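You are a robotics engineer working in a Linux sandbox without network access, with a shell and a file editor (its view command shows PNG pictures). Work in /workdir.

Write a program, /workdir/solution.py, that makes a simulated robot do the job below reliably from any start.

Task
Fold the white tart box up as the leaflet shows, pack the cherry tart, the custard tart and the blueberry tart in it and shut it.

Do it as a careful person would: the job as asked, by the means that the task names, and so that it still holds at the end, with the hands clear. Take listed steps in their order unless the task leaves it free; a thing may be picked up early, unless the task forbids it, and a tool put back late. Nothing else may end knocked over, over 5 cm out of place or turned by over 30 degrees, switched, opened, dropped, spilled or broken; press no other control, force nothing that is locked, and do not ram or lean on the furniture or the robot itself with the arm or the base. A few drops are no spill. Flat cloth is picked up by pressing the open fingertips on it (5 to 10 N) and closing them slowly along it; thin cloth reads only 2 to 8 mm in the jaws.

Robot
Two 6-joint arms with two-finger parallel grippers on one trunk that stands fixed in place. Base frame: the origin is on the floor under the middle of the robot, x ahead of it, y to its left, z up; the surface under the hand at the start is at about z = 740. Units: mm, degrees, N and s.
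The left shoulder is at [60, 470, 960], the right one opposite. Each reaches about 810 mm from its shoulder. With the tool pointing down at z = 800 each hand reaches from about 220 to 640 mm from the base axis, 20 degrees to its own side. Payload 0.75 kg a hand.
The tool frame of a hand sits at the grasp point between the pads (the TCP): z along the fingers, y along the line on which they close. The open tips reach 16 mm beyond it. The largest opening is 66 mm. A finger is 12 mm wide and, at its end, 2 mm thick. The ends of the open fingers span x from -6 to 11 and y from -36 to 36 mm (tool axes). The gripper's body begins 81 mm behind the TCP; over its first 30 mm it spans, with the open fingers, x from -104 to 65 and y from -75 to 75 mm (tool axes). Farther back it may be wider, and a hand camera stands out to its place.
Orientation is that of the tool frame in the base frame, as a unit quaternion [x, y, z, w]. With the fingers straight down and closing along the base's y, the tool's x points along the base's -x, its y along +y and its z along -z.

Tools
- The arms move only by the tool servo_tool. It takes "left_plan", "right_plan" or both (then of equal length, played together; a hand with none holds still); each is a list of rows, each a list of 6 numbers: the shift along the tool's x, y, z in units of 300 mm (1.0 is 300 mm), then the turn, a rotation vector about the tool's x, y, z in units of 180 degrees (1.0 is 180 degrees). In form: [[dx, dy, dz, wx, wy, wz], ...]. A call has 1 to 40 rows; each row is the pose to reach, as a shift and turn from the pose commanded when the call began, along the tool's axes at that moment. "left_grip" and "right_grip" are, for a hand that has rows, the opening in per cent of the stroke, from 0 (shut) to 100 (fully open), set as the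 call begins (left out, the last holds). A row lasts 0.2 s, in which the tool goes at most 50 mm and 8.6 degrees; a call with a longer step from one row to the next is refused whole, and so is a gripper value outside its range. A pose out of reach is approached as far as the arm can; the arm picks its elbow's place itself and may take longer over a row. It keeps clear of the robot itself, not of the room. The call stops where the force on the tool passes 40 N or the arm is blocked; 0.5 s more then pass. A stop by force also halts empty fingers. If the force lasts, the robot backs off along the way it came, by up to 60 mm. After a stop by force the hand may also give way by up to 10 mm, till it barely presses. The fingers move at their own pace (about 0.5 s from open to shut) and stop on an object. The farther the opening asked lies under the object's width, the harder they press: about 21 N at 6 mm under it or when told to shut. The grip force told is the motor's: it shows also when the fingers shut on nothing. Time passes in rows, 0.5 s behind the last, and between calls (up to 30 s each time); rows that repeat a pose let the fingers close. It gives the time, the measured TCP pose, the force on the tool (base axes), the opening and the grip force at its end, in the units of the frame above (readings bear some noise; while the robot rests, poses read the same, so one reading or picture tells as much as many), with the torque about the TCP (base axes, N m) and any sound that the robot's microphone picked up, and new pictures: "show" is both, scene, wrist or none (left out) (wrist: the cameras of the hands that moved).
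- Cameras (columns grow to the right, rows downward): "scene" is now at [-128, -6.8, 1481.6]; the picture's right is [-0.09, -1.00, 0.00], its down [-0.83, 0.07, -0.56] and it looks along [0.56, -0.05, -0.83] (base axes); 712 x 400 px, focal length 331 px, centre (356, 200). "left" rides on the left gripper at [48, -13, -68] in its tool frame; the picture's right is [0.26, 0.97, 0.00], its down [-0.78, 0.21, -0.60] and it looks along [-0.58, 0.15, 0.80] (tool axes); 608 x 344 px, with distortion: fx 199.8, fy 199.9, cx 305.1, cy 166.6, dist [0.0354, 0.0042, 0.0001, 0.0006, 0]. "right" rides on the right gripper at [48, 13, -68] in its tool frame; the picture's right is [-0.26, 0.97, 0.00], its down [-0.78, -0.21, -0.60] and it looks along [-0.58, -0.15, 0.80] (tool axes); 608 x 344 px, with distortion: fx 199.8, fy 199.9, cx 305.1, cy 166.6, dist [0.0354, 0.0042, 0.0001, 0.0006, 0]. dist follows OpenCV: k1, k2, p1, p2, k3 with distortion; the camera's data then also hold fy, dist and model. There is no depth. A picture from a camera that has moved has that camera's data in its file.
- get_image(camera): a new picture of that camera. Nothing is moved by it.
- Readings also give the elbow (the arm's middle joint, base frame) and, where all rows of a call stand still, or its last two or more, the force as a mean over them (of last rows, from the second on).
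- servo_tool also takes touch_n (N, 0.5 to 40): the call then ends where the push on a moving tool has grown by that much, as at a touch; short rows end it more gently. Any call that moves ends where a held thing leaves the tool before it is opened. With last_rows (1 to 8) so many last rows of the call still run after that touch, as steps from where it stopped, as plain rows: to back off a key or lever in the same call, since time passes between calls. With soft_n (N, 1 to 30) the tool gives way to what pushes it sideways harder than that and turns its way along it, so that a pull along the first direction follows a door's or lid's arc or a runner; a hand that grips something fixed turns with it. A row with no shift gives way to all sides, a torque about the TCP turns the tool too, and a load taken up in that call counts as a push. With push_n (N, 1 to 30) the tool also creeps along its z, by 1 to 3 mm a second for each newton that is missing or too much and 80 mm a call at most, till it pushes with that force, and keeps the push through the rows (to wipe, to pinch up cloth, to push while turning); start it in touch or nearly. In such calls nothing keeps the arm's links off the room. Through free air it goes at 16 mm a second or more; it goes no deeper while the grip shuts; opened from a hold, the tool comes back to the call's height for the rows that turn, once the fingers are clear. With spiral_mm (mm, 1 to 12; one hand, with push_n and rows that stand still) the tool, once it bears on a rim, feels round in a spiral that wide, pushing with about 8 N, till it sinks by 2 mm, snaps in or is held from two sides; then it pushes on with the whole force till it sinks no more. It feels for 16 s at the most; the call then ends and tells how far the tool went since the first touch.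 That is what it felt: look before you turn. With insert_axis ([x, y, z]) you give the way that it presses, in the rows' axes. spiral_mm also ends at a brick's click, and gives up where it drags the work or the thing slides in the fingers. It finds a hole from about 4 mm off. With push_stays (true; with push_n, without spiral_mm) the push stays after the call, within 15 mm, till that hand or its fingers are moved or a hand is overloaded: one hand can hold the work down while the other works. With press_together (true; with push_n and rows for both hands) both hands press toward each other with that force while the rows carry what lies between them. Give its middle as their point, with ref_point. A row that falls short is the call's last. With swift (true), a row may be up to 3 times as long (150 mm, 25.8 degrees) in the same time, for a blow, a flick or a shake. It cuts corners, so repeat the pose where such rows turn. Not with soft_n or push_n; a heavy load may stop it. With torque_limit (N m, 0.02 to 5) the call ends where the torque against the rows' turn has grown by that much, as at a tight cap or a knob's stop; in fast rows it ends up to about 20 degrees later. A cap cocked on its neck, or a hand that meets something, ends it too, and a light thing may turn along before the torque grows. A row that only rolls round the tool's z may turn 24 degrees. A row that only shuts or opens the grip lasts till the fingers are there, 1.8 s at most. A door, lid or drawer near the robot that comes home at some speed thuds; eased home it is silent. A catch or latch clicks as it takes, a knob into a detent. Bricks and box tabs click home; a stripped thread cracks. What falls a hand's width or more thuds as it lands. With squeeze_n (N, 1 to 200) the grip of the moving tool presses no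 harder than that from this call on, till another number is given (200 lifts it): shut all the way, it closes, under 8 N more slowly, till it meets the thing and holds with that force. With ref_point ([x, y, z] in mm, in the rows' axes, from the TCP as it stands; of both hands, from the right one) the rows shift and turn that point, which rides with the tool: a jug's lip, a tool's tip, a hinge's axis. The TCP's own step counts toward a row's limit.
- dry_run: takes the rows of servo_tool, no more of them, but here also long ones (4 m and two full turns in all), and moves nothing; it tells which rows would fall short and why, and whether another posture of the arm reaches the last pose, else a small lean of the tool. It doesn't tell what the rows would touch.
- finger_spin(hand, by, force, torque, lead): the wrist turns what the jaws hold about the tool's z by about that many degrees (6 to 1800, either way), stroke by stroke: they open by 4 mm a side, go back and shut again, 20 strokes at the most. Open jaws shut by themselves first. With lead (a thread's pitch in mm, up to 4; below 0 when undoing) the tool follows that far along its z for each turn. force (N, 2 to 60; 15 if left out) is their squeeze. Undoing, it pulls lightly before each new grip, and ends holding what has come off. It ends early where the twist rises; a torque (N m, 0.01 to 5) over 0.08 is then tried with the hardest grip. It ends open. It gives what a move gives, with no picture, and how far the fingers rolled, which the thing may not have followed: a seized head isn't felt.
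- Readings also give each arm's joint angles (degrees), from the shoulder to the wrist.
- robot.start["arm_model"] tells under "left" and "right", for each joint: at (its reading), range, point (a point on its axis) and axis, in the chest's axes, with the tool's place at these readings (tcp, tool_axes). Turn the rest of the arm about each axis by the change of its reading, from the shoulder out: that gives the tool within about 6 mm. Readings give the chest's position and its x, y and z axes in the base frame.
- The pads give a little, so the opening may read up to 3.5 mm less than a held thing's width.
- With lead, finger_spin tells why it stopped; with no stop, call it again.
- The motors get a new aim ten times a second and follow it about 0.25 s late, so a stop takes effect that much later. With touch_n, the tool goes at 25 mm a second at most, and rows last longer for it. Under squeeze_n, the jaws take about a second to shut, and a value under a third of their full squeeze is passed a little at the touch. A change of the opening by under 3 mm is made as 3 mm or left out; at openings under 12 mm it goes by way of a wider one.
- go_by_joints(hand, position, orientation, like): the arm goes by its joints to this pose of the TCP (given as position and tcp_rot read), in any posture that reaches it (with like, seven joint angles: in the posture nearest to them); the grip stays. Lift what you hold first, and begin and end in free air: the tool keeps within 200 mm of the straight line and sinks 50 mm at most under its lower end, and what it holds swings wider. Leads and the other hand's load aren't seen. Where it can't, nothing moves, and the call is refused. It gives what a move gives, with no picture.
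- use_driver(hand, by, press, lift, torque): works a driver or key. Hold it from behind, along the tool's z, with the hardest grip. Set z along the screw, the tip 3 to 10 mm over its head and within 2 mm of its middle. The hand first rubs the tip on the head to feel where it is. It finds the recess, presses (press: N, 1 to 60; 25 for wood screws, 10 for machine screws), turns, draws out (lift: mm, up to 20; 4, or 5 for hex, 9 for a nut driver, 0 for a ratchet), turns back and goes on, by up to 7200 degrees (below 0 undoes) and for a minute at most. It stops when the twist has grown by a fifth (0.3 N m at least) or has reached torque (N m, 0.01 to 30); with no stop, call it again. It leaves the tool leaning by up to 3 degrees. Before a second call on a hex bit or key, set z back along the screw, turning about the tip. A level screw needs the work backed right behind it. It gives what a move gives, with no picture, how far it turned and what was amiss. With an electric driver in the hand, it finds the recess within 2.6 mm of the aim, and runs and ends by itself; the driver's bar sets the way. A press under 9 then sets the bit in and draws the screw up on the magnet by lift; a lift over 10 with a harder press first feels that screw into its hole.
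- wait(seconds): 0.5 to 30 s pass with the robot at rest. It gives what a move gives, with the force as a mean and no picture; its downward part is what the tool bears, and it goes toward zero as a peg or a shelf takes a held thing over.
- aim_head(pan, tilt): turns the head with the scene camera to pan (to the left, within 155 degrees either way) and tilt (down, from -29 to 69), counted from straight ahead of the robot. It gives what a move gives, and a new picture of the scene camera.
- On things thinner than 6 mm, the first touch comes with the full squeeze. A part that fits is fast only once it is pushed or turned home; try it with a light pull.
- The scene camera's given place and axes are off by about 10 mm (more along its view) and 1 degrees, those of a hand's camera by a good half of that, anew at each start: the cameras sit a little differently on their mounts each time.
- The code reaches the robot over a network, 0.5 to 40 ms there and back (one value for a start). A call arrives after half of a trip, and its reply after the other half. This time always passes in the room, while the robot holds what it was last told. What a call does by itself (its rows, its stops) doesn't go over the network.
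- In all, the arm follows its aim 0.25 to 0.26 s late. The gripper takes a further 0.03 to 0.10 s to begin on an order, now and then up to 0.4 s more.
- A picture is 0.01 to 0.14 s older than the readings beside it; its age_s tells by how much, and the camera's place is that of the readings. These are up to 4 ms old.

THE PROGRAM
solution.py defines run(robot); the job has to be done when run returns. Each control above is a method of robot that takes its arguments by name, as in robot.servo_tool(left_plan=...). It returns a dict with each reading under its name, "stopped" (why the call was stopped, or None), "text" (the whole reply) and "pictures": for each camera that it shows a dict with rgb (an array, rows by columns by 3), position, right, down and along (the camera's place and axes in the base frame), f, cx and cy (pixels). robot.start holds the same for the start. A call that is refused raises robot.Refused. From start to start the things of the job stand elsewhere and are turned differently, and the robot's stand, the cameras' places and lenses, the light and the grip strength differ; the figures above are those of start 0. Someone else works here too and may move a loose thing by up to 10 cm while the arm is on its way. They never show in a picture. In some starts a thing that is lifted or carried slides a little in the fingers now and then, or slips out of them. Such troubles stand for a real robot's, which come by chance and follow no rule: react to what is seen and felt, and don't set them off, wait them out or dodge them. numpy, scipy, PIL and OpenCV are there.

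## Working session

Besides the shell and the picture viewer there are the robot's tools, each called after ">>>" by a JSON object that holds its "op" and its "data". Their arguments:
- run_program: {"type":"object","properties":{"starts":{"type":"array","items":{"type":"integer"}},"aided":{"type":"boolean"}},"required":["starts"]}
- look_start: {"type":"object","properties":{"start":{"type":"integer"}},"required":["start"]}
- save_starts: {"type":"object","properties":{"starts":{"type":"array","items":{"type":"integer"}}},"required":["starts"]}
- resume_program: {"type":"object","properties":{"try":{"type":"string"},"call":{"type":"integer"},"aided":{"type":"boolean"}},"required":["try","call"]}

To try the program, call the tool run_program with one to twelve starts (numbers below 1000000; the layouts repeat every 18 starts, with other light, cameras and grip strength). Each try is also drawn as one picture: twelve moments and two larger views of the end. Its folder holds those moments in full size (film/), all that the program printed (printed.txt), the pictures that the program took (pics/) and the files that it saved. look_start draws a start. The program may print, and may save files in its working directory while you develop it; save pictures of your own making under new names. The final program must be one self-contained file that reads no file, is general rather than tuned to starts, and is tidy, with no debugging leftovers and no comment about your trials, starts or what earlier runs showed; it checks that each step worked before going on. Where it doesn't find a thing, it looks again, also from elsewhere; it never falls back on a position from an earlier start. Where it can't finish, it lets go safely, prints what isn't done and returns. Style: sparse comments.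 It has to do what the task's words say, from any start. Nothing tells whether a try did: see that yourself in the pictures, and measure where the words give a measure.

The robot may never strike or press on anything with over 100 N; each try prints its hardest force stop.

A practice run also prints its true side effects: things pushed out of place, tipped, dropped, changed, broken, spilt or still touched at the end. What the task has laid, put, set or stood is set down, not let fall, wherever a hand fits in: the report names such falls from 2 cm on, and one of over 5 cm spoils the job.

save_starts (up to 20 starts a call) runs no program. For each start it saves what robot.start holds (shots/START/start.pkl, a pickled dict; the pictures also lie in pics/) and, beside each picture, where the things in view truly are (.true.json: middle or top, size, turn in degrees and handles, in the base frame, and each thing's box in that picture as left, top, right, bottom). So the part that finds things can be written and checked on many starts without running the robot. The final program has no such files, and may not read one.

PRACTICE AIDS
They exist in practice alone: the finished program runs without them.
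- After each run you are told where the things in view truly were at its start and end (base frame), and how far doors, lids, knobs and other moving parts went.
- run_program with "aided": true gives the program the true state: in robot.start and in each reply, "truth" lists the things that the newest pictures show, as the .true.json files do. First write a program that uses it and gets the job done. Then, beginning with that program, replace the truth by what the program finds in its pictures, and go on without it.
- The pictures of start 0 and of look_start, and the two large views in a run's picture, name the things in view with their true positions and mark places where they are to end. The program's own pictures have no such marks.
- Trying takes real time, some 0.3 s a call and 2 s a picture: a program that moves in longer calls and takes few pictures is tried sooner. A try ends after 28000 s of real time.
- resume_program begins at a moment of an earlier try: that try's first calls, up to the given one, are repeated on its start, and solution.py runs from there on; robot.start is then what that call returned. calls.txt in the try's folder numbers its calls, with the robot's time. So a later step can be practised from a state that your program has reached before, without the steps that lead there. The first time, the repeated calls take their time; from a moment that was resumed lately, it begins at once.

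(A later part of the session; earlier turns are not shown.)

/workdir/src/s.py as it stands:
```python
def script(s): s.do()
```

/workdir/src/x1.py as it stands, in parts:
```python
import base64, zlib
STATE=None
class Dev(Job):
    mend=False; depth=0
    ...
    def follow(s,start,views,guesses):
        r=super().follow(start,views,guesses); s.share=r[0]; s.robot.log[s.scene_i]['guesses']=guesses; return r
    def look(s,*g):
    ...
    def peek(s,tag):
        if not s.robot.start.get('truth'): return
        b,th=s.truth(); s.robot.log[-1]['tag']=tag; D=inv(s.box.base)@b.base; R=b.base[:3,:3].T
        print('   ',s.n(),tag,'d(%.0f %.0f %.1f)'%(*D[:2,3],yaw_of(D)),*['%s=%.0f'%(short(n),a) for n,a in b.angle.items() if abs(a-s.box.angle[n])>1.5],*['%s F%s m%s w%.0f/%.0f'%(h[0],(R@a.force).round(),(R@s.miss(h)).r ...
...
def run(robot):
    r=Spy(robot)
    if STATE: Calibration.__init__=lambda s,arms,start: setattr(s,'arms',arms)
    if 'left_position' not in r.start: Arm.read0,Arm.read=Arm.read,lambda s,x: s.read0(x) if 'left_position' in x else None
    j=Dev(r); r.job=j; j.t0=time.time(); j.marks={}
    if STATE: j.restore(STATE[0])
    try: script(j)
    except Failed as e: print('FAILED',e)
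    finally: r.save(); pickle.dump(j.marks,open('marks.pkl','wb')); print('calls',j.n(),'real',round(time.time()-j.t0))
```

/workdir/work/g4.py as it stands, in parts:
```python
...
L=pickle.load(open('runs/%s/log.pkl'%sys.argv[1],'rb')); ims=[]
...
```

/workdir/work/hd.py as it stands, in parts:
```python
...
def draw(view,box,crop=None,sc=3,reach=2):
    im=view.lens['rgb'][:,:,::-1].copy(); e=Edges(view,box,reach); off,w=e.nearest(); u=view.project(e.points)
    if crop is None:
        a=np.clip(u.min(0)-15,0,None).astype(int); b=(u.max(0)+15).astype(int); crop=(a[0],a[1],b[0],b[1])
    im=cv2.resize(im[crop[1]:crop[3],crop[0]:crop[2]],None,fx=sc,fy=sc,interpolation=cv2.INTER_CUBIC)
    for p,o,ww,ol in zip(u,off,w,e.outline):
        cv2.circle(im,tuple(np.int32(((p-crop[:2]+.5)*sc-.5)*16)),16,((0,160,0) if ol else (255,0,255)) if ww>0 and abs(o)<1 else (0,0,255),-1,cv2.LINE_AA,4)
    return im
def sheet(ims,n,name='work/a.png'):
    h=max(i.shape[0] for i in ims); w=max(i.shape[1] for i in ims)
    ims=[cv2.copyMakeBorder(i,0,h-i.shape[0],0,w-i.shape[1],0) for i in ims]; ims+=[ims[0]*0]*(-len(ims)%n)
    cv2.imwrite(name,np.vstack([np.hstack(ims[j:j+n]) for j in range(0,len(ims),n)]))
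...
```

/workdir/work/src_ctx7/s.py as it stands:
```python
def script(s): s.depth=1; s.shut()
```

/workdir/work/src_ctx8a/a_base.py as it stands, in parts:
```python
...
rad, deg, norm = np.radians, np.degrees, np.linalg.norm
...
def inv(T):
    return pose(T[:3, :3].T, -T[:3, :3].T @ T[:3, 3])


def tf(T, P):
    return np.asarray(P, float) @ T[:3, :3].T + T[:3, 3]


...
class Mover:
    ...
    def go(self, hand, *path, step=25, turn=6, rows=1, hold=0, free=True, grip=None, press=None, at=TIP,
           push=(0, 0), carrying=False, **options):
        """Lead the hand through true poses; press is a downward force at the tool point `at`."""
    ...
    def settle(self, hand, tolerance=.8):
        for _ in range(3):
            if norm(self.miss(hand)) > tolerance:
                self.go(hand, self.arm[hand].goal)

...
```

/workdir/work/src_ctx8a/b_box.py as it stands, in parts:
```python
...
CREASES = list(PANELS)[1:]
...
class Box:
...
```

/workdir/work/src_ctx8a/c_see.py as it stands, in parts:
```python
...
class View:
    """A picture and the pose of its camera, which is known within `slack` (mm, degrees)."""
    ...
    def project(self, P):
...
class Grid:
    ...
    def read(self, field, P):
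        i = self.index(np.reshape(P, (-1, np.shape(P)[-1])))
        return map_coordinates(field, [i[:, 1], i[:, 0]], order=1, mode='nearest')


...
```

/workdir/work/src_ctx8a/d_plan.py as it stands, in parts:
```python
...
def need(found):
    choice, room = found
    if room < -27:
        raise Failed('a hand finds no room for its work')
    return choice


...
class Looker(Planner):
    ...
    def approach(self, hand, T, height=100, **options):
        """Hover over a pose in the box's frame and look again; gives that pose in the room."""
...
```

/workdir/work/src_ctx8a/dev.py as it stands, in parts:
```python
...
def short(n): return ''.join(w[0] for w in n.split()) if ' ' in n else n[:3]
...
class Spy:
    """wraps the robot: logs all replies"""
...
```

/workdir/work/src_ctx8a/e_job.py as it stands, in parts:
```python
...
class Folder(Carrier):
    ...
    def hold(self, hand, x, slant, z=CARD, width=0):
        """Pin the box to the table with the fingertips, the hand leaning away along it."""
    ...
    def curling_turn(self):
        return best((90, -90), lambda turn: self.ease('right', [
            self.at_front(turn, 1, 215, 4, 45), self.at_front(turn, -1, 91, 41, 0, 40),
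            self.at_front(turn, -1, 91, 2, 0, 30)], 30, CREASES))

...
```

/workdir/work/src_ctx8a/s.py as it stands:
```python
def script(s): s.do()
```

```bash
cd /workdir; sed -i "s/s.robot.log\[s.scene_i\]\['guesses'\]=guesses/s.robot.log[s.scene_i]['guesses']=[[dict(x) for x in g] for g in guesses]/" src/x1.py; for k in 19 21 31; do echo "--- $k"; grep -v "tarts off" runs/062_start$k/printed.txt | head -52 | cut -c1-150; done
```

```text
--- 19
  sight rejected left 21
# 28 (388 39 -96) err [ 10.8 -12.1   0.7] sh0.92
# 49 (388 39 -96) err [-1.3  3.5  0.7] sh0.95
# 52 (388 39 -96) err [-5.2  2.   0. ] sh0.94
== 53 fold the far side t98
# 79 (383 41 -96) fs=28 ffe=0 fbe=0 err [-4.4  1.8 -0. ] sh0.91 SAW fbe=-6/0
# 83 (383 41 -96) err [-4.4  1.8 -0. ] sh0.92 SAW fbe=-5/0
  NOTE 99 stopped in row 4 (left hand): the force on the tool passed its limit at 40 N 
fold the far side: the left hand was stopped (stopped in row 4 (left hand): the force on the tool passed its limit at 40 N (the readings are from afte
# 103 (376 40 -96) fs=28 ffe=0 fbe=0 err [-5.1  2.1 -0.2] sh0.91
# 127 (376 40 -96) fs=92 ffe=-35 fbe=-35 err [-4.6  1.7 -0.1] sh0.84
  slide 131 to (435 0 -76)
== 185 fold the near side t346
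  NOTE 204 stopped in row 4 (left hand): the held thing left the tool
# 214 (440 3 -77) ns=22 nfe=0 nbe=0 err [-3.9  1.8  0. ] sh0.91
# 239 (443 5 -78) ns=42 nfe=0 nbe=0 err [-4.   1.4  0.1] sh0.90
# 265 (443 6 -78) ns=88 nfe=-23 nbe=-18 err [-4.2  1.2  0.2] sh0.88
== 268 raise the inner wall t480
  NOTE 288 stopped in row 2 (right hand): the held thing left the tool
# 294 (442 11 -78) inn=19 err [-4.8  2.3 -0.1] sh0.92
== 297 fold the far front ear t524
  slide 298 to (395 -30 -82)
# 334 (402 -33 -83) ffe=87 err [-4.3  2.6 -0. ] sh0.90
== 335 fold the near front ear t614
# 350 (402 -33 -83) nfe=87 err [-4.7  2.  -0.2] sh0.89
== 357 lock the front wall t679
  carry 360 blueberry right [ 497. -365.] -> [ 530. -365.] slants [8, 8]
  carry 381 cherry right [ 396. -335.] -> [ 360. -340.] slants [8, 8]
# 411 (400 -31 -83) err [-3.3  3.4  0. ] sh0.84
  NOTE 430 stopped in row 4 (right hand): the held thing left the tool
  NOTE 436 stopped in row 3 (right hand): the held thing left the tool
  NOTE 441 heard: click, click
# 445 (398 -30 -84) fro=90 top=80 inn=99 ns=90 nfe=90 fs=90 ffe=90 err [-4.3  3.2  0. ] sh0.88
== 452 fold the far back ear t839
  slide 453 to (435 0 -82)
# 494 (439 -1 -83) fbe=87 err [-4.6  2.  -0.1] sh0.87
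== 495 fold the near back ear t934
# 510 (439 -0 -83) nbe=87 err [-4.2  1.5 -0. ] sh0.85
== 517 fold the far wing t1002
  NOTE 536 stopped in row 2 (left hand): the held thing left the tool
# 544 (432 -2 -83) fw=25 err [-4.1  1.5 -0. ] sh0.72
# 571 (432 -2 -83) fw=90 err [-4.2  1.6  0.1] sh0.76
== 572 fold the near wing t1099
# 597 (432 -2 -83) nw=37 err [-4.   1.5  0.1] sh0.77
# 622 (431 -2 -83) nw=93 err [-4.4  1.4  0.1] sh0.81
== 623 fold the flap t1179
  NOTE 644 stopped in row 2 (left hand): the held thing left the tool
# 652 (437 -11 -82) fla=34 err [-4.2  1.7 -0. ] sh0.89
# 677 (437 -11 -81) fla=62 err [-3.8  1.5 -0.1] sh0.90
== 680 raise the back wall t1260
# 692 (437 -11 -82) err [-3.2  1.8  0. ] sh0.69 SAW nw=98/93
# 702 (439 -10 -82) bac=16 err [-5.3  1.3  0.2] sh0.63 SAW nw=97/90
--- 21
# 28 (462 34 -107) err [-17.3   1.7   0. ] sh0.89
  sight rejected right 35
  sight rejected right 45
# 48 (462 34 -107) err [-1.   0.9 -0.3] sh0.89
== 52 fold the far side t100
  drag 53 to (381 93 -107)
# 96 (389 90 -107) fs=31 ffe=0 fbe=0 err [-1.2 -0.7  0.1] sh0.89
# 125 (388 90 -107) fs=82 ffe=1 fbe=1 err [-0.9 -0.7 -0.1] sh0.89
# 149 (388 92 -107) fs=93 ffe=-37 fbe=-37 err [-0.6 -0.5 -0. ] sh0.79 SAW fs=89/93
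  slide 153 to (435 0 -76)
== 204 fold the near side t401
# 230 (437 4 -76) ns=32 nfe=0 nbe=0 err [-0.   0.5 -0. ] sh0.89
# 258 (436 5 -76) ns=86 nfe=-11 nbe=-11 err [-0.8 -0.7 -0.1] sh0.82
== 261 raise the inner wall t503
# 288 (435 5 -76) inn=3 err [-0.6 -0.9 -0.1] sh0.84
# 315 (434 8 -77) inn=22 err [-1.  -0.9  0.1] sh0.83
== 319 fold the far front ear t604
  slide 320 to (395 -30 -82)
# 331 (398 -30 -82) err [-2.  -0.8 -0.2] sh0.73
# 354 (399 -31 -82) ffe=87 err [ 0.  -0.8  0. ] sh0.87
== 355 fold the near front ear t690
# 368 (400 -31 -82) nfe=86 err [ 0.4 -0.7  0. ] sh0.85
== 375 lock the front wall t751
# 384 (399 -30 -82) err [-0.5 -2.1 -0. ] sh0.84
  NOTE 402 stopped in row 4 (right hand): the held thing left the tool
  NOTE 407 stopped in row 5 (right hand): the held thing left the tool
# 420 (401 -30 -82) fro=90 top=77 inn=102 ns=89 nfe=90 fs=90 ffe=90 err [-0.6 -1.6  0.1] sh0.87 SAW top=82/77
== 427 press the tabs home t859
  NOTE 436 heard: click, click
== 442 fold the far back ear t877
# 454 (400 -30 -82) err [-0.   0.1  0. ] sh0.68
# 466 (402 -30 -82) fbe=88 err [-0.4 -0.2 -0. ] sh0.86
== 467 fold the near back ear t938
# 481 (402 -30 -82) nbe=87 err [-0.5  0.2 -0.2] sh0.80
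== 488 fold the far wing t1000
  NOTE 506 stopped in row 2 (left hand): the held thing left the tool
# 514 (395 -31 -82) fw=24 err [-0.9  0.4  0.1] sh0.69
# 539 (390 -33 -80) fw=41 err [-0.7 -0.3  0. ] sh0.72
# 564 (389 -33 -80) fw=94 err [-0.6 -0.1 -0.1] sh0.67
== 565 fold the near wing t1134
  slide 568 to (435 -15 -82)
# 610 (437 -15 -81) nw=1 err [-0.8 -0.2 -0.1] sh0.89
# 639 (440 -15 -82) nw=28 err [-0.6 -0.1 -0.1] sh0.91 SAW nbe=90/86
# 643 (440 -15 -82) err [-0.7 -0.4 -0.1] sh0.89 SAW nbe=90/86
# 667 (439 -16 -82) nw=91 err [-1.  -0.7  0.1] sh0.80 SAW nbe=90/86
== 668 fold the flap t1287
# 671 (439 -16 -82) err [-0.3 -0.6  0.1] sh0.90 SAW nbe=91/86
  NOTE 688 stopped in row 2 (left hand): the held thing left the tool
# 696 (441 -22 -82) fla=38 err [-0.6 -1.  -0.1] sh0.92 SAW nbe=90/86
# 700 (441 -22 -82) err [-0.7 -1.1 -0.1] sh0.92 SAW nbe=90/86
# 721 (441 -22 -81) fla=63 err [-0.6 -0.5 -0.2] sh0.89
== 724 raise the back wall t1365
--- 31
  sight rejected left 11
# 28 (418 60 -65) err [ 0.7  9.6 -0.7] sh0.54
  sight rejected left 32
# 49 (418 60 -65) err [ 1.4  8.5 -0.6] sh0.54
# 70 (418 60 -65) err [ 3.4  1.  -0.4] sh0.96
# 73 (418 60 -65) err [ 0.1 -2.8 -0.7] sh0.95
== 74 fold the far side t150
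# 98 (418 59 -65) fs=6 ffe=-0 fbe=0 err [-0.3 -2.6 -0.6] sh0.93 SAW fbe=-4/0
# 124 (416 59 -64) fs=36 ffe=-0 fbe=0 err [-0.5 -2.6 -0.6] sh0.93 SAW fbe=-15/0
# 128 (416 59 -64) err [-0.4 -2.7 -0.7] sh0.91 SAW fbe=-15/0
# 151 (416 59 -64) fs=86 ffe=-11 fbe=-11 err [ 1.  -2.  -0.6] sh0.66 SAW fs=93/86
== 192 fold the near side t362
# 219 (417 62 -64) ns=18 nfe=0 nbe=0 err [ 0.9 -2.6 -0.6] sh0.90
# 244 (418 62 -64) ns=46 nfe=0 nbe=0 err [ 0.4 -2.7 -0.9] sh0.87
# 269 (419 63 -65) ns=91 nfe=-34 nbe=-34 err [ 0.4 -2.7 -0.7] sh0.80
== 272 raise the inner wall t497
  carry 276 cherry right [ 376. -218.] -> [ 300. -245.] slants [8, 8]
  slide 290 to (435 -15 -82)
# 327 (438 -11 -82) inn=0 err [-0.1 -2.9 -0.6] sh0.83
  NOTE 348 stopped in row 2 (right hand): the held thing left the tool
# 354 (439 -5 -82) inn=19 err [-0.3 -2.6 -0.5] sh0.86
== 361 fold the far front ear t645
  slide 362 to (395 -30 -82)
# 403 (402 -28 -81) ffe=87 err [ 0.1 -2.8 -0.5] sh0.87
== 404 fold the near front ear t732
# 419 (402 -28 -81) nfe=88 err [ 0.1 -2.8 -0.5] sh0.85
== 426 lock the front wall t802
  NOTE 460 stopped in row 5 (right hand): the held thing left the tool
  NOTE 463 stopped in row 2 (right hand): the held thing left the tool
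  NOTE 469 heard: click, click
# 473 (402 -27 -81) fro=90 top=80 inn=99 ns=90 nfe=90 fs=89 ffe=90 err [ 0.3 -3.3 -0.7] sh0.80
== 480 fold the far back ear t918
# 503 (402 -25 -82) fbe=87 err [-0.8 -2.8 -0.5] sh0.86
== 504 fold the near back ear t982
# 517 (402 -25 -81) nbe=87 err [-1.2 -2.1 -0.9] sh0.77 SAW nbe=80/87
== 524 fold the far wing t1053
# 527 (402 -25 -81) err [-0.7 -2.  -0.6] sh0.74 SAW nbe=81/87
# 549 (398 -26 -80) fw=29 err [-0.7 -1.8 -0.6] sh0.73 SAW nbe=82/87
# 553 (398 -26 -80) err [-1.1 -1.7 -0.6] sh0.72 SAW nbe=82/87
# 576 (397 -26 -80) fw=92 err [-0.5 -1.6 -0.8] sh0.71
== 577 fold the near wing t1150
  slide 580 to (435 -15 -82)
# 583 (397 -26 -80) err [-0.5 -3.3 -0.6] sh0.83
  NOTE 611 stopped in row 2 (left hand): the held thing left the tool
# 619 (434 -11 -83) nw=33 err [-0.4 -2.8 -1. ] sh0.90
# 645 (433 -10 -83) nw=93 err [-0.8 -3.7 -0.9] sh0.70
== 646 fold the flap t1268
# 671 (435 -10 -83) fla=38 err [ 0.5 -2.8 -0.9] sh0.86
# 696 (434 -9 -83) fla=62 err [ 0.1 -3.3 -0.5] sh0.88
== 699 raise the back wall t1347
# 721 (435 -10 -83) bac=18 err [-0.1 -3.7 -0.8] sh0.66 SAW nw=95/90
# 737 (435 -10 -83) bac=38 err [-1.4 -3.8 -1.3] sh0.61
```

```bash
cd /workdir; for k in 33; do echo "--- $k"; grep -v "tarts off" runs/062_start$k/printed.txt | head -16 | cut -c1-150; done; echo; grep -v "tarts off" runs/062_start34/printed.txt | uniq | head -50 | cut -c1-150; cat work/tr.py
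```

```text
--- 33
  sight rejected left 12
# 29 (419 229 -46) err [ 4.7 -2.6 -1.4] sh0.54
  sight rejected left 47
# 50 (419 229 -46) err [ 4.9 -2.6 -1.4] sh0.54
  sight rejected right 62
== 75 fold the far side t152
  drag 76 to (404 206 -47)
# 115 (404 212 -45) fs=27 ffe=0 fbe=0 err [ 5.6 -2.9 -0.7] sh0.81 SAW fbe=-10/0
# 119 (404 212 -45) err [ 5.5 -2.7 -0.6] sh0.82 SAW fbe=-9/0
# 140 (399 208 -45) fs=40 ffe=0 fbe=0 err [ 5.5 -2.3 -0.6] sh0.83 SAW fbe=-10/0
# 144 (399 208 -45) err [ 5.4 -2.4 -0.5] sh0.85 SAW fbe=-10/0
# 165 (399 209 -45) fs=86 ffe=-11 fbe=-11 err [ 6.4 -1.6 -0.6] sh0.56 SAW fs=94/86
  carry 172 custard right [ 542. -134.] -> [ 595. -210.] slants [8, 8]
  carry 193 blueberry right [338. -11.] -> [ 545. -255.] slants [8, 8]
  carry 212 cherry right [ 682. -136.] -> [ 625. -265.] slants [42, 42]
  slide 231 to (435 0 -76)

# 28 (363 350 -20) err [-16.3   7.9  -0.1] sh0.79
# 46 (363 350 -20) err [ 5.1 -0.1 -0.3] sh0.88
== 50 fold the far side t85
  NOTE 62 stopped in row 4 (left hand): the force on the tool passed its limit at 43 N 
fold the far side: the left hand was stopped (stopped in row 4 (left hand): the force on the tool passed its limit at 43 N (the readings are from afte
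# 66 (363 349 -20) fs=0 ffe=0 fbe=0 err [ 4.8 -1.5 -0.6] sh0.89
# 91 (362 345 -20) fs=27 ffe=0 fbe=0 err [ 4.9 -0.9 -0.7] sh0.85 SAW fbe=-9/0
# 95 (362 345 -20) err [ 4.6 -0.9 -0.7] sh0.86 SAW fbe=-8/0
  NOTE 108 stopped in row 4 (left hand): the held thing left the tool
# 121 (360 345 -19) fs=85 ffe=-8 fbe=-8 err [ 4.2 -1.  -0.7] sh0.57 SAW fs=90/85 SAW fbe=-12/-8
  carry 129 custard right [569.  -8.] -> [ 590. -175.] slants [33, 33]
  carry 150 blueberry left [372.  52.] -> [605. 175.] slants [16, 16]
  carry 170 cherry left [480. 129.] -> [615. 240.] slants [8, 8]
  slide 189 to (435 40 -70)
# 200 (433 41 -70) err [ 2.5 -2.2 -0.4] sh0.76
  sight rejected left 206
  sight rejected left 210
== 239 fold the near side t433
# 266 (435 42 -70) ns=16 nfe=0 nbe=0 err [ 3.2 -0.4 -0.1] sh0.65
# 293 (442 45 -70) ns=45 nfe=0 nbe=0 err [ 3.8 -0.2 -0.4] sh0.75
# 318 (442 46 -71) ns=90 nfe=-31 nbe=-31 err [ 2.7  0.3 -0.4] sh0.77
== 321 raise the inner wall t581
set the custard tart aside: a hand finds no room for its work
raise the inner wall: the tarts are in the way
# 332 (442 46 -71) inn=-0 err [ 3.4 -0.1 -0.1] sh0.90
set the custard tart aside: a hand finds no room for its work
raise the inner wall: the tarts are in the way
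# 343 (442 46 -71) inn=-0 err [ 3.4 -0.1 -0.1] sh0.89
set the custard tart aside: a hand finds no room for its work
raise the inner wall: the tarts are in the way
# 354 (442 46 -71) inn=-0 err [ 3.4 -0.1 -0.1] sh0.89
set the custard tart aside: a hand finds no room for its work
raise the inner wall: the tarts are in the way
# 365 (442 46 -71) inn=-0 err [ 3.4 -0.1 -0.1] sh0.90
set the custard tart aside: a hand finds no room for its work
raise the inner wall: the tarts are in the way
# 376 (442 46 -71) inn=-0 err [ 3.4 -0.1 -0.1] sh0.89
set the custard tart aside: a hand finds no room for its work
raise the inner wall: the tarts are in the way
# 387 (442 46 -71) inn=-0 err [ 3.4 -0.1 -0.1] sh0.90
set the custard tart aside: a hand finds no room for its work
raise the inner wall: the tarts are in the way
# 398 (442 46 -71) inn=-0 err [ 3.4 -0.1 -0.1] sh0.90
FAILED could not raise the inner wall
calls 398 real 757
# trace: python3 work/tr.py run hand i0 i1 [x y yaw] [crease]
import sys,glob,pickle
exec(open('src/a_base.py').read()); exec(open('src/b_box.py').read()); exec(open('src/dev.py').read())
d=sorted(glob.glob('runs/*'))[-1] if sys.argv[1]=='-' else glob.glob('runs/%s*'%sys.argv[1])[0]
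L=pickle.load(open(d+'/log.pkl','rb')); h=sys.argv[2]; i0,i1=int(sys.argv[3]),int(sys.argv[4]); cr=sys.argv[5].replace('_',' ') if len(sys.argv)>5 else None
box=Box(np.eye(4)); a=Arm(h)
for i,r in enumerate(L[:i1+1]):
    if r.get('truth') and r.get('call','get_image')=='get_image': true_box(r['truth'],box)
    if i<i0 or h+'_position' not in r or r['call']=='get_image': continue
    a.cal=r['cal'][h]; a.read(r); E=box.base if cr is None else box.crease(cr)@shift(0,0,-1.5); T=inv(E)@a.pose; w=a.width
    print(i,r['call'][:5],tf(T,TIP+[0,w/2,0]),tf(T,TIP-[0,w/2,0]),'z',T[:3,2]*100,'F',(E[:3,:3].T@a.force).round(),'w',w,r[h+'_finger_force'],'q',a.q.round())
```

```bash
cd /workdir; export OMP_NUM_THREADS=1; cat work/g4.py; cat > work/g9.py <<'E'
# overlay of logged looks: g9.py run idx idx ...
exec(open('work/hd.py').read())
for f in ('d_plan','e_job'): exec(compile(open('/workdir/src/%s.py'%f).read(),f,'exec'))
def relook(L,i):
    e=L[i]; lk=Looker.__new__(Looker); lk.box=Box(*e['box'])
    views=[]
    for j in range(i,i+e['views']):
        n=list(L[j]['pictures'])[0]; views.append(View(L[j]['pictures'][n],L[j]['camera'],(.5,.04) if n=='scene' else (.5,.15)))
    sh,b=lk.follow(lk.box.base,views,e['guesses']); t=Box(*e['true'])
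    print(i,'sh%.2f'%sh,*['%s=%.0f/%.0f'%(short(n),b.angle[n],t.angle[n]) for n in CREASES if abs(b.angle[n]-t.angle[n])>3])
    return views,b,t
if __name__=='__main__':
    ims=[]
    for a in sys.argv[1:]:
        if '_' in a: L=pickle.load(open('runs/%s/log.pkl'%a,'rb')); continue
        views,b,t=relook(L,int(a)); u=views[0].project(tf(b.base,[70,0,0])).astype(int)
        ims.append(draw(views[0],b,(u[0]-75,u[1]-65,u[0]+75,u[1]+65),5))
    sheet(ims,2)
E
python3 work/g9.py 062_start27 277 416 062_start33 389 527
```

```text
exec(open('work/hd.py').read())
import sys
L=pickle.load(open('runs/%s/log.pkl'%sys.argv[1],'rb')); ims=[]
for i in map(int,sys.argv[2].split(',')):
    r=L[i]; b=Box(*r['true']); views=[View(L[i+k]['pictures'][n],L[i+k]['camera'],(.5,.04) if n=='scene' else (.5,.15)) for k in range(r['views']) for n in L[i+k]['pictures']]
    _,sh=fit(b,views,np.r_[10,10,3,b.slack()/20],(5,3,2,2)); print(i,sh,[fit(Box(b.base,b.angle),[v],np.r_[[.01]*3,b.slack()/20],(2,))[1] for v in views])
    ims.append(draw(views[0],b,sc=3))
    if len(sys.argv)>3:
        for v in views[1:]: ims.append(draw(v,b,(0,0,608,344),sc=1))
sheet(ims,2)
277 sh0.75 inn=13/21
416 sh0.65 top=12/-0 inn=23/42 ffe=92/87
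389 sh0.72 inn=9/18 nfe=-28/-25
527 sh0.69 top=17/0 inn=40/57 ffe=93/87
```

View /workdir/work/a.png

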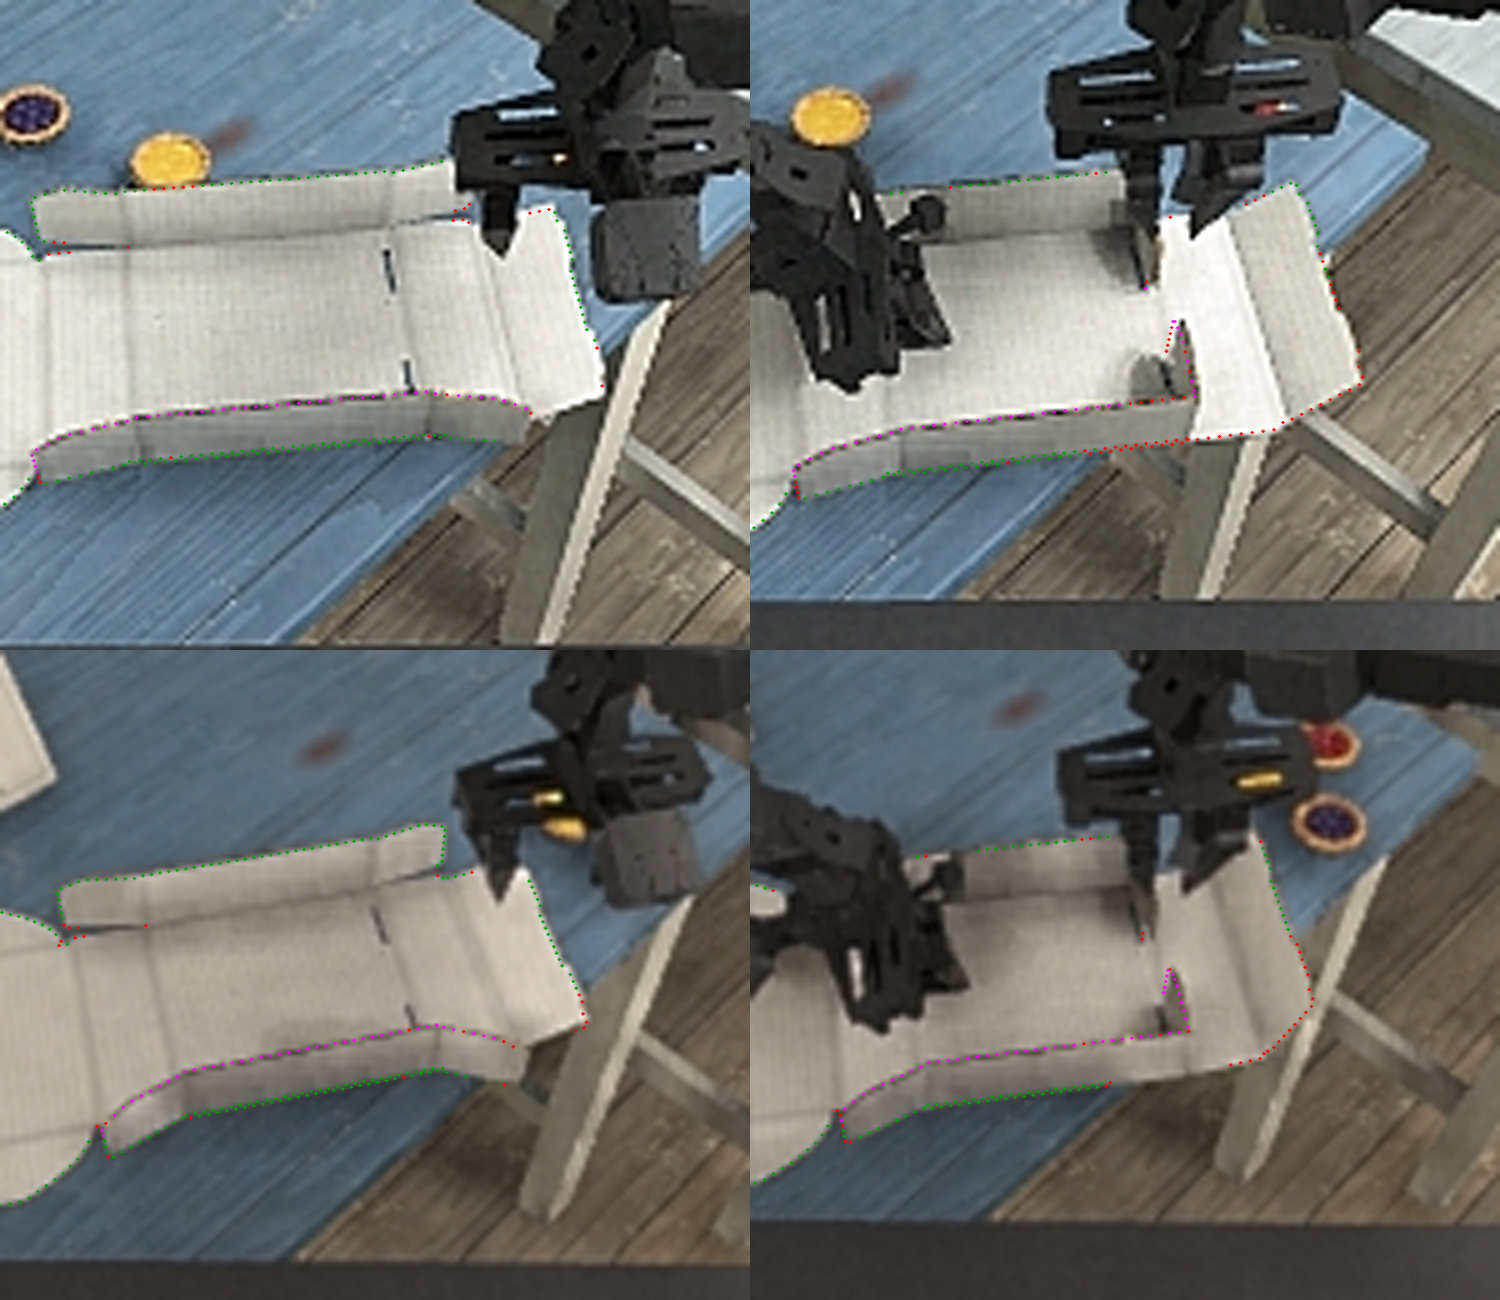

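```bash
cd /workdir; export OMP_NUM_THREADS=1; cat > work/mk.sh <<'E'
# mk.sh [try call]...
cd /workdir; cat src/a_base.py src/b_box.py src/c_see.py src/d_plan.py src/e_job.py src/dev.py src/x1.py src/s.py > solution.py
python3 - "$@" >> solution.py <<'P'
import pickle,base64,sys,numpy as np
a=sys.argv[1:]
def sig(r): return [float(x) for x in (r['left_position']+r['right_position'] if 'left_position' in r else list(list(r['pictures'].values())[0]['rgb'][::7,::7].mean((0,1)))*2)]
for t,c in zip(a[::2],a[1::2]):
    c,m=(c.split(':')*2)[:2]
    L=pickle.load(open('runs/%s/log.pkl'%t,'rb')); M=pickle.load(open('runs/%s/marks.pkl'%t,'rb')); off=M.get('off',0)
    print('STATES.append((%r,%s,%r,%r))'%(base64.b64encode(M[int(m)]),c,sig(L[int(c)-off]),t))
P
python3 -m py_compile solution.py
E
python3 - <<'E'
p='src/x1.py'; s=open(p).read()
s=s.replace("STATE=None\n","STATE=None; STATES=[]\n")
s=s.replace("""    r=Spy(robot)
""","""    global STATE
    r=Spy(robot); st=r.start
    if STATES:
        sg=list(st['left_position'])+list(st['right_position']) if 'left_position' in st else list(list(st['pictures'].values())[0]['rgb'][::7,::7].mean((0,1)))*2
        STATE=min(STATES,key=lambda x:norm(np.subtract(x[2],sg))); print('state',STATE[3],STATE[1])
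""").replace("j.marks={}","j.marks={'off':STATE[1] if STATE else 0}")
open(p,'w').write(s)
E
cat > src/s.py <<'E'
def script(s):
    s.depth=1; s.hold('left',-50,30); hand='right'; turn=need(s.curling_turn()); lead=partial(s.at_front,turn,1); trail=partial(s.at_front,turn,-1)
    s.go(hand, s.approach(hand, inv(s.box.base) @ lead(216, 3.5, 45), grip=0), step=15); s.settle(hand)
    s.box.angle.update(front=-5,top=-5,inner=-5)
    for x,z in ((191,3.5),(180,3.5),(172,4),(169,16),(163,29),(155,42),(145,53),(132,63),(120,70),(108,73)):
        s.go(hand, lead(x,z,45), step=6, free=False); s.peek('%d,%d'%(x,z))
    s.go(hand, lead(108, 75, 45, 28), grip=28, rows=2, free=False); s.peek('open')
    for x, z in ((86, 72), (76, 70), (70, 64), (67, 56), (78, 56), (78, 50)):
        s.go(hand, lead(x, z, 45, 28), step=5, free=False); s.peek('%d,%d'%(x,z))
    s.go(hand, trail(95, 33, 22, 38), grip=38, turn=4, free=False); s.peek('t')
    for x, z, width in ((94, 25, 42), (93, 15, 35), (92, 8, 30), (92, 2, 30), (92, 3, 23), (92, 3, 16), (92, 4, 10)):
        s.go(hand, trail(x, z, 0, width), grip=width, turn=4, rows=3, free=False); s.peek('%d,%d,%d'%(x,z,width))
    s.go(hand, trail(91, 5, 0, 9), grip=0, rows=3, hold=3, free=False); s.peek('shut')
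    for force in (8, 14, 20, 26):
        if s.clicks < 2: s.go(hand, trail(91, 2, 0, 9), press=force, rows=3, hold=2); s.peek('p%d'%force)
E
bash work/mk.sh 062_start27 372 062_start21 375 062_start33 484
```

```text
(no output)
```

>>> {"op": "resume_program", "data": {"try": "062_start27", "call": 372, "aided": true}}

```text
start 27: the program ran to its end; ended at 711 s after 75 calls; force stops 0; side effects: tart box is still touched; picture: runs/063_start27/film.png
truly, at the start (base frame, mm): white tart box middle [331.0, 216.0, 741.0], turned 52.0 degrees; cherry tart middle [510.0, -100.0, 751.0], turned 136.0 degrees; white tart box inside top [330.0, 217.0, 743.0], turned 52.0 degrees; custard tart middle [456.0, -14.0, 751.0], turned 125.0 degrees; blueberry tart middle [616.0, 189.0, 751.0], turned -122.0 degrees; white tart box left front ear middle [354.0, 58.0, 741.0], turned to -0.0 degrees (shut 90.0, open 0.0); white tart box right side middle [399.0, 303.0, 741.0], turned to -0.0 degrees (shut 90.0, open 0.0); white tart box back wall middle [239.0, 287.0, 741.0], turned to -0.0 degrees (shut 90.0, open 0.0); white tart box right back ear middle [308.0, 374.0, 741.0], turned to 0.0 degrees (shut 90.0, open 0.0); white tart box front wall middle [422.0, 145.0, 741.0], turned to -0.0 degrees (shut 90.0, open 0.0); white tart box left side middle [263.0, 128.0, 741.0], turned to -0.0 degrees (shut 90.0, open 0.0); white tart box right front ear middle [490.0, 233.0, 741.0], turned to -0.0 degrees (shut 90.0, open 0.0); white tart box inner wall middle [469.0, 109.0, 741.0], turned to -0.0 degrees (shut 90.0, open 0.0); white tart box wall top middle [446.0, 127.0, 741.0], turned to -0.0 degrees (shut 90.0, open 0.0); white tart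 box lid middle [152.0, 355.0, 741.0], turned to 0.0 degrees (shut 90.0, open 0.0); white tart box right lid wing middle [211.0, 436.0, 741.0], turned to 0.0 degrees (shut 90.0, open 0.0)
truly, at the end (base frame, mm): white tart box middle [398.0, -39.0, 741.0], turned 7.0 degrees; white tart box inside top [398.0, -37.0, 743.0], turned 7.0 degrees; custard tart middle [570.0, 89.0, 751.0], turned 137.0 degrees; blueberry tart middle [616.0, 189.0, 751.0], turned -122.0 degrees; white tart box front wall middle [412.0, -154.0, 742.0], turned to 0.1 degrees (shut 90.0, open 0.0); white tart box back wall middle [383.0, 76.0, 742.0], turned to 0.0 degrees (shut 90.0, open 0.0); white tart box left front ear middle [353.0, -133.0, 770.0], turned to 86.5 degrees (shut 90.0, open 0.0); white tart box wall top middle [416.0, -183.0, 742.0], turned to -0.3 degrees (shut 90.0, open 0.0); white tart box inner wall middle [419.0, -206.0, 759.0], turned to 43.3 degrees (shut 90.0, open 0.0); white tart box left side middle [313.0, -50.0, 768.0], turned to 86.6 degrees (shut 90.0, open 0.0); white tart box right side middle [483.0, -28.0, 768.0], turned to 86.4 degrees (shut 90.0, open 0.0); white tart box left back ear middle [293.0, 63.0, 768.0], turned to -10.1 degrees (shut 90.0, open 0.0); white tart box right back ear middle [474.0, 86.0, 768.0], turned to -11.3 degrees (shut 90.0, open 0.0); white tart box lid middle [369.0, 186.0, 742.0], turned to -0.0 degrees (shut 90.0, open 0.0); white tart box left lid wing middle [269.0, 176.0, 742.0], turned to 0.2 degrees (shut 90.0, open 0.0); white tart box right lid wing middle [468.0, 202.0, 742.0], turned to 0.0 degrees (shut 90.0, open 0.0)
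truly, parts that move: white tart box left front ear turns from 90 (shut) to 0 (open) degrees: -0 at the start, -31.6 to 149.2 on the way, 86.5 at the end; white tart box right side turns from 90 (shut) to 0 (open) degrees: -0 at the start, -0 to 147.3 on the way, 86.4 at the end; white tart box back wall turns from 90 (shut) to 0 (open) degrees: -0 at the start, -0.1 to 0.2 on the way, 0 at the end; white tart box right back ear turns from 90 (shut) to 0 (open) degrees: 0 at the start, -29.7 to 0 on the way, -11.3 at the end; white tart box front wall turns from 90 (shut) to 0 (open) degrees: -0 at the start, -0.1 to 14.3 on the way, 0.1 at the end; white tart box left side turns from 90 (shut) to 0 (open) degrees: -0 at the start, -0 to 147.7 on the way, 86.6 at the end; white tart box right front ear turns from 90 (shut) to 0 (open) degrees: -0 at the start, -29.8 to 151 on the way, 87.4 at the end; white tart box inner wall turns from 90 (shut) to 0 (open) degrees: -0 at the start, -0 to 84 on the way, 43.3 at the end
 108,73 d(7 -5 -1.0) fro=0 top=-0 inn=43 l F[-3. -2. 17.] m[-0.  2.  1.] w0/23 r F[ 0. -1. -1.] m[-2. -1.  2.] w0/24
    37 open d(7 -5 -1.0) fro=0 top=-0 inn=43 l F[-2. -3. 17.] m[0. 2. 1.] w0/23 r F[ 0. -1.  0.] m[-2. -3.  0.] w28/0
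    39 86,72 d(7 -5 -1.0) fro=0 top=-0 inn=43 l F[-3. -2. 17.] m[0. 2. 1.] w0/23 r F[-0.  1. -1.] m[ 0.  0. -0.] w28/0
    41 76,70 d(7 -5 -1.0) fro=0 top=-0 inn=43 l F[-4. -2. 17.] m[0. 2. 1.] w0/23 r F[-0. -0.  0.] m[-1.  1.  1.] w28/0
    43 70,64 d(7 -5 -1.0) fro=0 top=-0 inn=43 l F[-3. -3. 17.] m[0. 2. 1.] w0/23 r F[-0.  1. -0.] m[-1. -0. -1.] w28/0
    45 67,56 d(7 -5 -1.0) fro=0 top=-0 inn=43 l F[-2. -2. 17.] m[0. 2. 1.] w0/23 r F[-1.  1.  0.] m[-0.  1.  1.] w28/0
    47 78,56 d(7 -5 -1.0) fro=0 top=-0 inn=43 l F[-3. -2. 17.] m[0. 2. 1.] w0/23 r F[-1.  1. -1.] m[-2. -1.  1.] w28/0
    49 78,50 d(7 -5 -1.0) fro=0 top=-0 inn=43 l F[-3. -2. 18.] m[0. 2. 1.] w0/23 r F[-0.  0. -1.] m[-2. -0.  2.] w28/0
    51 t d(7 -5 -1.0) fro=0 top=-0 inn=43 l F[-3. -2. 18.] m[0. 2. 1.] w0/23 r F[-1.  1. -0.] m[0. 1. 1.] w38/0
    53 94,25,42 d(7 -5 -1.0) fro=0 top=-0 inn=43 l F[-3. -2. 17.] m[0. 2. 1.] w0/24 r F[ 2. -3. -0.] m[-0.  1.  3.] w42/0
    55 93,15,35 d(7 -5 -1.0) fro=0 top=-0 inn=43 l F[-2. -1. 18.] m[0. 2. 1.] w0/23 r F[ 1. -1. -0.] m[ 0. -1.  0.] w35/0
    57 92,8,30 d(7 -5 -1.0) fro=0 top=-0 inn=43 l F[-3. -2. 18.] m[0. 2. 1.] w0/23 r F[ 1. -2.  0.] m[-0. -0.  0.] w30/0
    59 92,2,30 d(7 -5 -1.0) fro=0 top=-0 inn=43 l F[-2. -2. 17.] m[0. 2. 1.] w0/24 r F[ 1. -0. -0.] m[-0.  0.  3.] w30/0
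    61 92,3,23 d(7 -5 -1.0) fro=0 top=-0 inn=43 l F[-3. -2. 17.] m[1. 2. 0.] w0/23 r F[ 0.  1. -0.] m[-0.  0. -0.] w23/0
    63 92,3,16 d(7 -5 -1.0) fro=0 top=-0 inn=43 l F[-2. -1. 18.] m[1. 3. 1.] w0/24 r F[-1. -0. -1.] m[ 1. -0.  1.] w16/0
    65 92,4,10 d(7 -5 -1.0) fro=0 top=-0 inn=43 l F[-3. -1. 17.] m[1. 3. 1.] w0/23 r F[-0.  1. -0.] m[0. 0. 1.] w10/0
    67 shut d(7 -5 -1.2) fro=0 top=-0 inn=43 l F[-2. -1. 17.] m[1. 3. 1.] w0/23 r F[-1.  2. -0.] m[-0.  1.  1.] w0/23
    69 p8 d(7 -5 -1.2) fro=0 top=-0 inn=43 l F[-1. -1. 16.] m[1. 3. 1.] w0/23 r F[ 3. -3.  9.] m[-0.  2.  1.] w0/24
    71 p14 d(7 -5 -1.2) fro=0 top=-0 inn=43 l F[-1. -1. 16.] m[1. 2. 1.] w0/23 r F[-1.  1. 18.] m[0. 2. 1.] w0/23
    73 p20 d(7 -5 -1.2) fro=0 top=-0 inn=43 l F[-2. -1. 16.] m[1. 2. 0.] w0/23 r F[-1.  1. 21.] m[0. 2. 1.] w0/23
    75 p26 d(7 -5 -1.2) fro=0 top=-0 inn=43 l F[-0. -0. 15.] m[1. 3. 0.] w0/23 r F[-1.  2. 35.] m[0. 2. 1.] w0/24
calls 75 real 95
```

>>> {"op": "resume_program", "data": {"try": "062_start21", "call": 375, "aided": true}}

```text
start 21: the program ran to its end; ended at 743 s after 77 calls; force stops 0; side effects: tart box is still touched; tart box front is still touched; tart box inner is still touched; picture: runs/064_start21/film.png
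truly, at the start (base frame, mm): white tart box middle [462.0, 34.0, 741.0], turned -17.0 degrees; cherry tart middle [267.0, -274.0, 751.0], turned -86.0 degrees; white tart box inside top [463.0, 36.0, 743.0], turned -17.0 degrees; custard tart middle [369.0, -310.0, 751.0], turned -54.0 degrees; blueberry tart middle [545.0, -369.0, 751.0], turned -43.0 degrees; white tart box left side middle [356.0, 66.0, 741.0], turned to -0.0 degrees (shut 90.0, open 0.0); white tart box left front ear middle [323.0, -44.0, 741.0], turned to -0.0 degrees (shut 90.0, open 0.0); white tart box left back ear middle [390.0, 176.0, 741.0], turned to 0.0 degrees (shut 90.0, open 0.0); white tart box front wall middle [428.0, -77.0, 741.0], turned to -0.0 degrees (shut 90.0, open 0.0); white tart box wall top middle [420.0, -105.0, 741.0], turned to -0.0 degrees (shut 90.0, open 0.0); white tart box back wall middle [496.0, 145.0, 741.0], turned to -0.0 degrees (shut 90.0, open 0.0); white tart box inner wall middle [411.0, -134.0, 741.0], turned to -0.0 degrees (shut 90.0, open 0.0); white tart box right side middle [568.0, 2.0, 741.0], turned to -0.0 degrees (shut 90.0, open 0.0); white tart box right front ear middle [534.0, -108.0, 741.0], turned to -0.0 degrees (shut 90.0, open 0.0); white tart box left lid wing middle [433.0, 283.0, 741.0], turned to 0.0 degrees (shut 90.0, open 0.0); white tart box right back ear middle [601.0, 112.0, 741.0], turned to 0.0 degrees (shut 90.0, open 0.0)
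truly, at the end (base frame, mm): white tart box middle [401.0, -29.0, 741.0], turned 9.0 degrees; cherry tart middle [267.0, -274.0, 751.0], turned -86.0 degrees; white tart box inside top [401.0, -27.0, 743.0], turned 9.0 degrees; custard tart middle [369.0, -310.0, 751.0], turned -54.0 degrees; blueberry tart middle [545.0, -369.0, 751.0], turned -43.0 degrees; white tart box inner wall middle [414.0, -111.0, 769.0], turned to 99.5 degrees (shut 90.0, open 0.0); white tart box front wall middle [415.0, -117.0, 768.0], turned to 89.6 degrees (shut 90.0, open 0.0); white tart box wall top middle [415.0, -114.0, 795.0], turned to 81.0 degrees (shut 90.0, open 0.0); white tart box back wall middle [384.0, 85.0, 741.0], turned to 0.0 degrees (shut 90.0, open 0.0); white tart box left front ear middle [360.0, -122.0, 769.0], turned to 89.6 degrees (shut 90.0, open 0.0); white tart box left side middle [318.0, -42.0, 768.0], turned to 88.7 degrees (shut 90.0, open 0.0); white tart box right side middle [485.0, -16.0, 768.0], turned to 90.0 degrees (shut 90.0, open 0.0); white tart box left back ear middle [295.0, 70.0, 768.0], turned to -11.1 degrees (shut 90.0, open 0.0); white tart box right back ear middle [485.0, 95.0, 768.0], turned to -36.8 degrees (shut 90.0, open 0.0); white tart box lid middle [367.0, 195.0, 741.0], turned to -0.0 degrees (shut 90.0, open 0.0); white tart box left lid wing middle [267.0, 183.0, 742.0], turned to 0.0 degrees (shut 90.0, open 0.0)
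truly, parts that move: white tart box left side turns from 90 (shut) to 0 (open) degrees: -0 at the start, -0 to 147.1 on the way, 88.7 at the end; white tart box left front ear turns from 90 (shut) to 0 (open) degrees: -0 at the start, -28.8 to 149.3 on the way, 89.6 at the end; white tart box left back ear turns from 90 (shut) to 0 (open) degrees: 0 at the start, -28.7 to 0.3 on the way, -11.1 at the end; white tart box front wall turns from 90 (shut) to 0 (open) degrees: -0 at the start, -0.1 to 90.5 on the way, 89.6 at the end; white tart box wall top turns from 90 (shut) to 0 (open) degrees: -0 at the start, -0.1 to 97.3 on the way, 81 at the end; white tart box back wall turns from 90 (shut) to 0 (open) degrees: -0 at the start, -0 to 0.2 on the way, 0 at the end; white tart box inner wall turns from 90 (shut) to 0 (open) degrees: -0 at the start, -0 to 107.6 on the way, 99.5 at the end; white tart box right side turns from 90 (shut) to 0 (open) degrees: -0 at the start, -0 to 158.1 on the way, 90 at the end
1.] m[1. 1. 1.] w0/23 r F[ 2. -1.  2.] m[5. 4. 2.] w28/0
    43 70,64 d(-2 2 0.4) fro=90 top=20 inn=44 nfe=90 ffe=90 l F[-3. -1. 20.] m[1. 1. 1.] w0/24 r F[ 4. -5.  6.] m[5. 4. 3.] w28/1
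    45 67,56 d(-2 2 0.4) fro=90 top=44 inn=45 nfe=92 ffe=92 l F[-4. -2. 18.] m[1. 1. 1.] w0/23 r F[ 3. -3.  6.] m[4. 5. 5.] w29/2
    47 78,56 d(-2 2 0.4) fro=86 top=37 inn=37 nfe=89 ffe=89 l F[-4. -1. 20.] m[1. 1. 1.] w0/24 r F[ 0. -1.  4.] m[-0.  5.  9.] w29/2
    49 78,50 d(-2 2 0.2) fro=86 top=53 inn=43 nfe=89 ffe=89 l F[-3. -3. 20.] m[1. 1. 1.] w0/23 r F[ 0. -0.  7.] m[-3.  5.  9.] w29/3
    51 t d(-2 2 0.2) fro=90 top=64 inn=41 nfe=94 ffe=90 l F[-4. -2. 21.] m[1. 1. 1.] w0/23 r F[0. 2. 4.] m[2. 6. 6.] w38/1
    53 94,25,42 d(-2 2 0.2) fro=89 top=91 inn=42 ns=89 nfe=90 ffe=90 l F[-4. -2. 20.] m[1. 1. 1.] w0/23 r F[-1.  0.  2.] m[-1.  1.  4.] w42/0
  NOTE 54 stopped in row 3 (right hand): the held thing left the tool
    57 93,15,35 d(-2 2 0.2) fro=90 top=96 inn=48 ns=90 nfe=90 ffe=90 l F[-0.  1. 15.] m[1. 1. 1.] w0/24 r F[-0. -0. -2.] m[-2.  2.  5.] w35/2
    59 92,8,30 d(-2 3 0.6) fro=90 top=97 inn=52 ns=90 nfe=90 ffe=90 l F[-1.  1. 15.] m[1. 1. 1.] w0/23 r F[ 3. -2.  2.] m[-2.  4. 11.] w30/3
    61 92,2,30 d(-2 3 0.4) fro=90 top=97 inn=54 ns=90 nfe=90 ffe=90 l F[-0. -0. 16.] m[1. 1. 1.] w0/23 r F[ 3. -3.  2.] m[-2.  6. 14.] w30/3
    63 92,3,23 d(-3 4 0.7) fro=90 top=97 inn=62 ns=90 nfe=90 ffe=90 l F[-0.  1. 15.] m[1. 1. 1.] w0/23 r F[ 2. -1.  2.] m[-3.  7. 13.] w24/6
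    65 92,3,16 d(-3 4 0.8) fro=89 top=88 inn=76 ns=89 nfe=90 ffe=90 l F[-1.  0. 13.] m[1. 1. 1.] w0/23 r F[-1.  2.  1.] m[-5.  7. 13.] w20/18
    67 92,4,10 d(-3 4 0.7) fro=90 top=70 inn=105 nfe=90 ffe=90 l F[ 0. -0. 14.] m[1. 1. 1.] w0/24 r F[-0.  1.  2.] m[-4.  8. 13.] w12/10
    69 shut d(-3 4 0.7) fro=90 top=72 inn=108 ns=88 nfe=90 ffe=90 l F[-3. -1. 15.] m[1. 1. 1.] w0/23 r F[ 1.  1. -0.] m[-2.  8. 12.] w8/20
    71 p8 d(-3 4 0.7) fro=90 top=74 inn=107 ns=88 nfe=90 ffe=90 l F[ 1.  1. 13.] m[1. 2. 1.] w0/23 r F[ 5. -4. 18.] m[-2.  8. 14.] w8/20
    73 p14 d(-3 4 0.7) fro=90 top=75 inn=105 ns=89 nfe=90 ffe=90 l F[-2. -0. 13.] m[1. 2. 1.] w0/23 r F[ 2. -2. 20.] m[-1.  8. 14.] w8/20
    75 p20 d(-3 4 0.7) fro=90 top=80 inn=101 ns=89 nfe=90 ffe=90 l F[-1. -1. 14.] m[1. 2. 1.] w0/23 r F[-1.  1. 23.] m[-1.  8. 14.] w8/20
  NOTE 76 heard: click, click
    77 p26 d(-3 4 0.7) fro=90 top=81 inn=100 ns=89 nfe=90 ffe=90 l F[-0. -0. 13.] m[1. 2. 1.] w0/23 r F[-1.  0. 29.] m[-1.  8. 13.] w8/20
calls 77 real 116
```

```bash
cd /workdir; ls runs | tail -3
```

```text
062_start34
063_start27
064_start21
```

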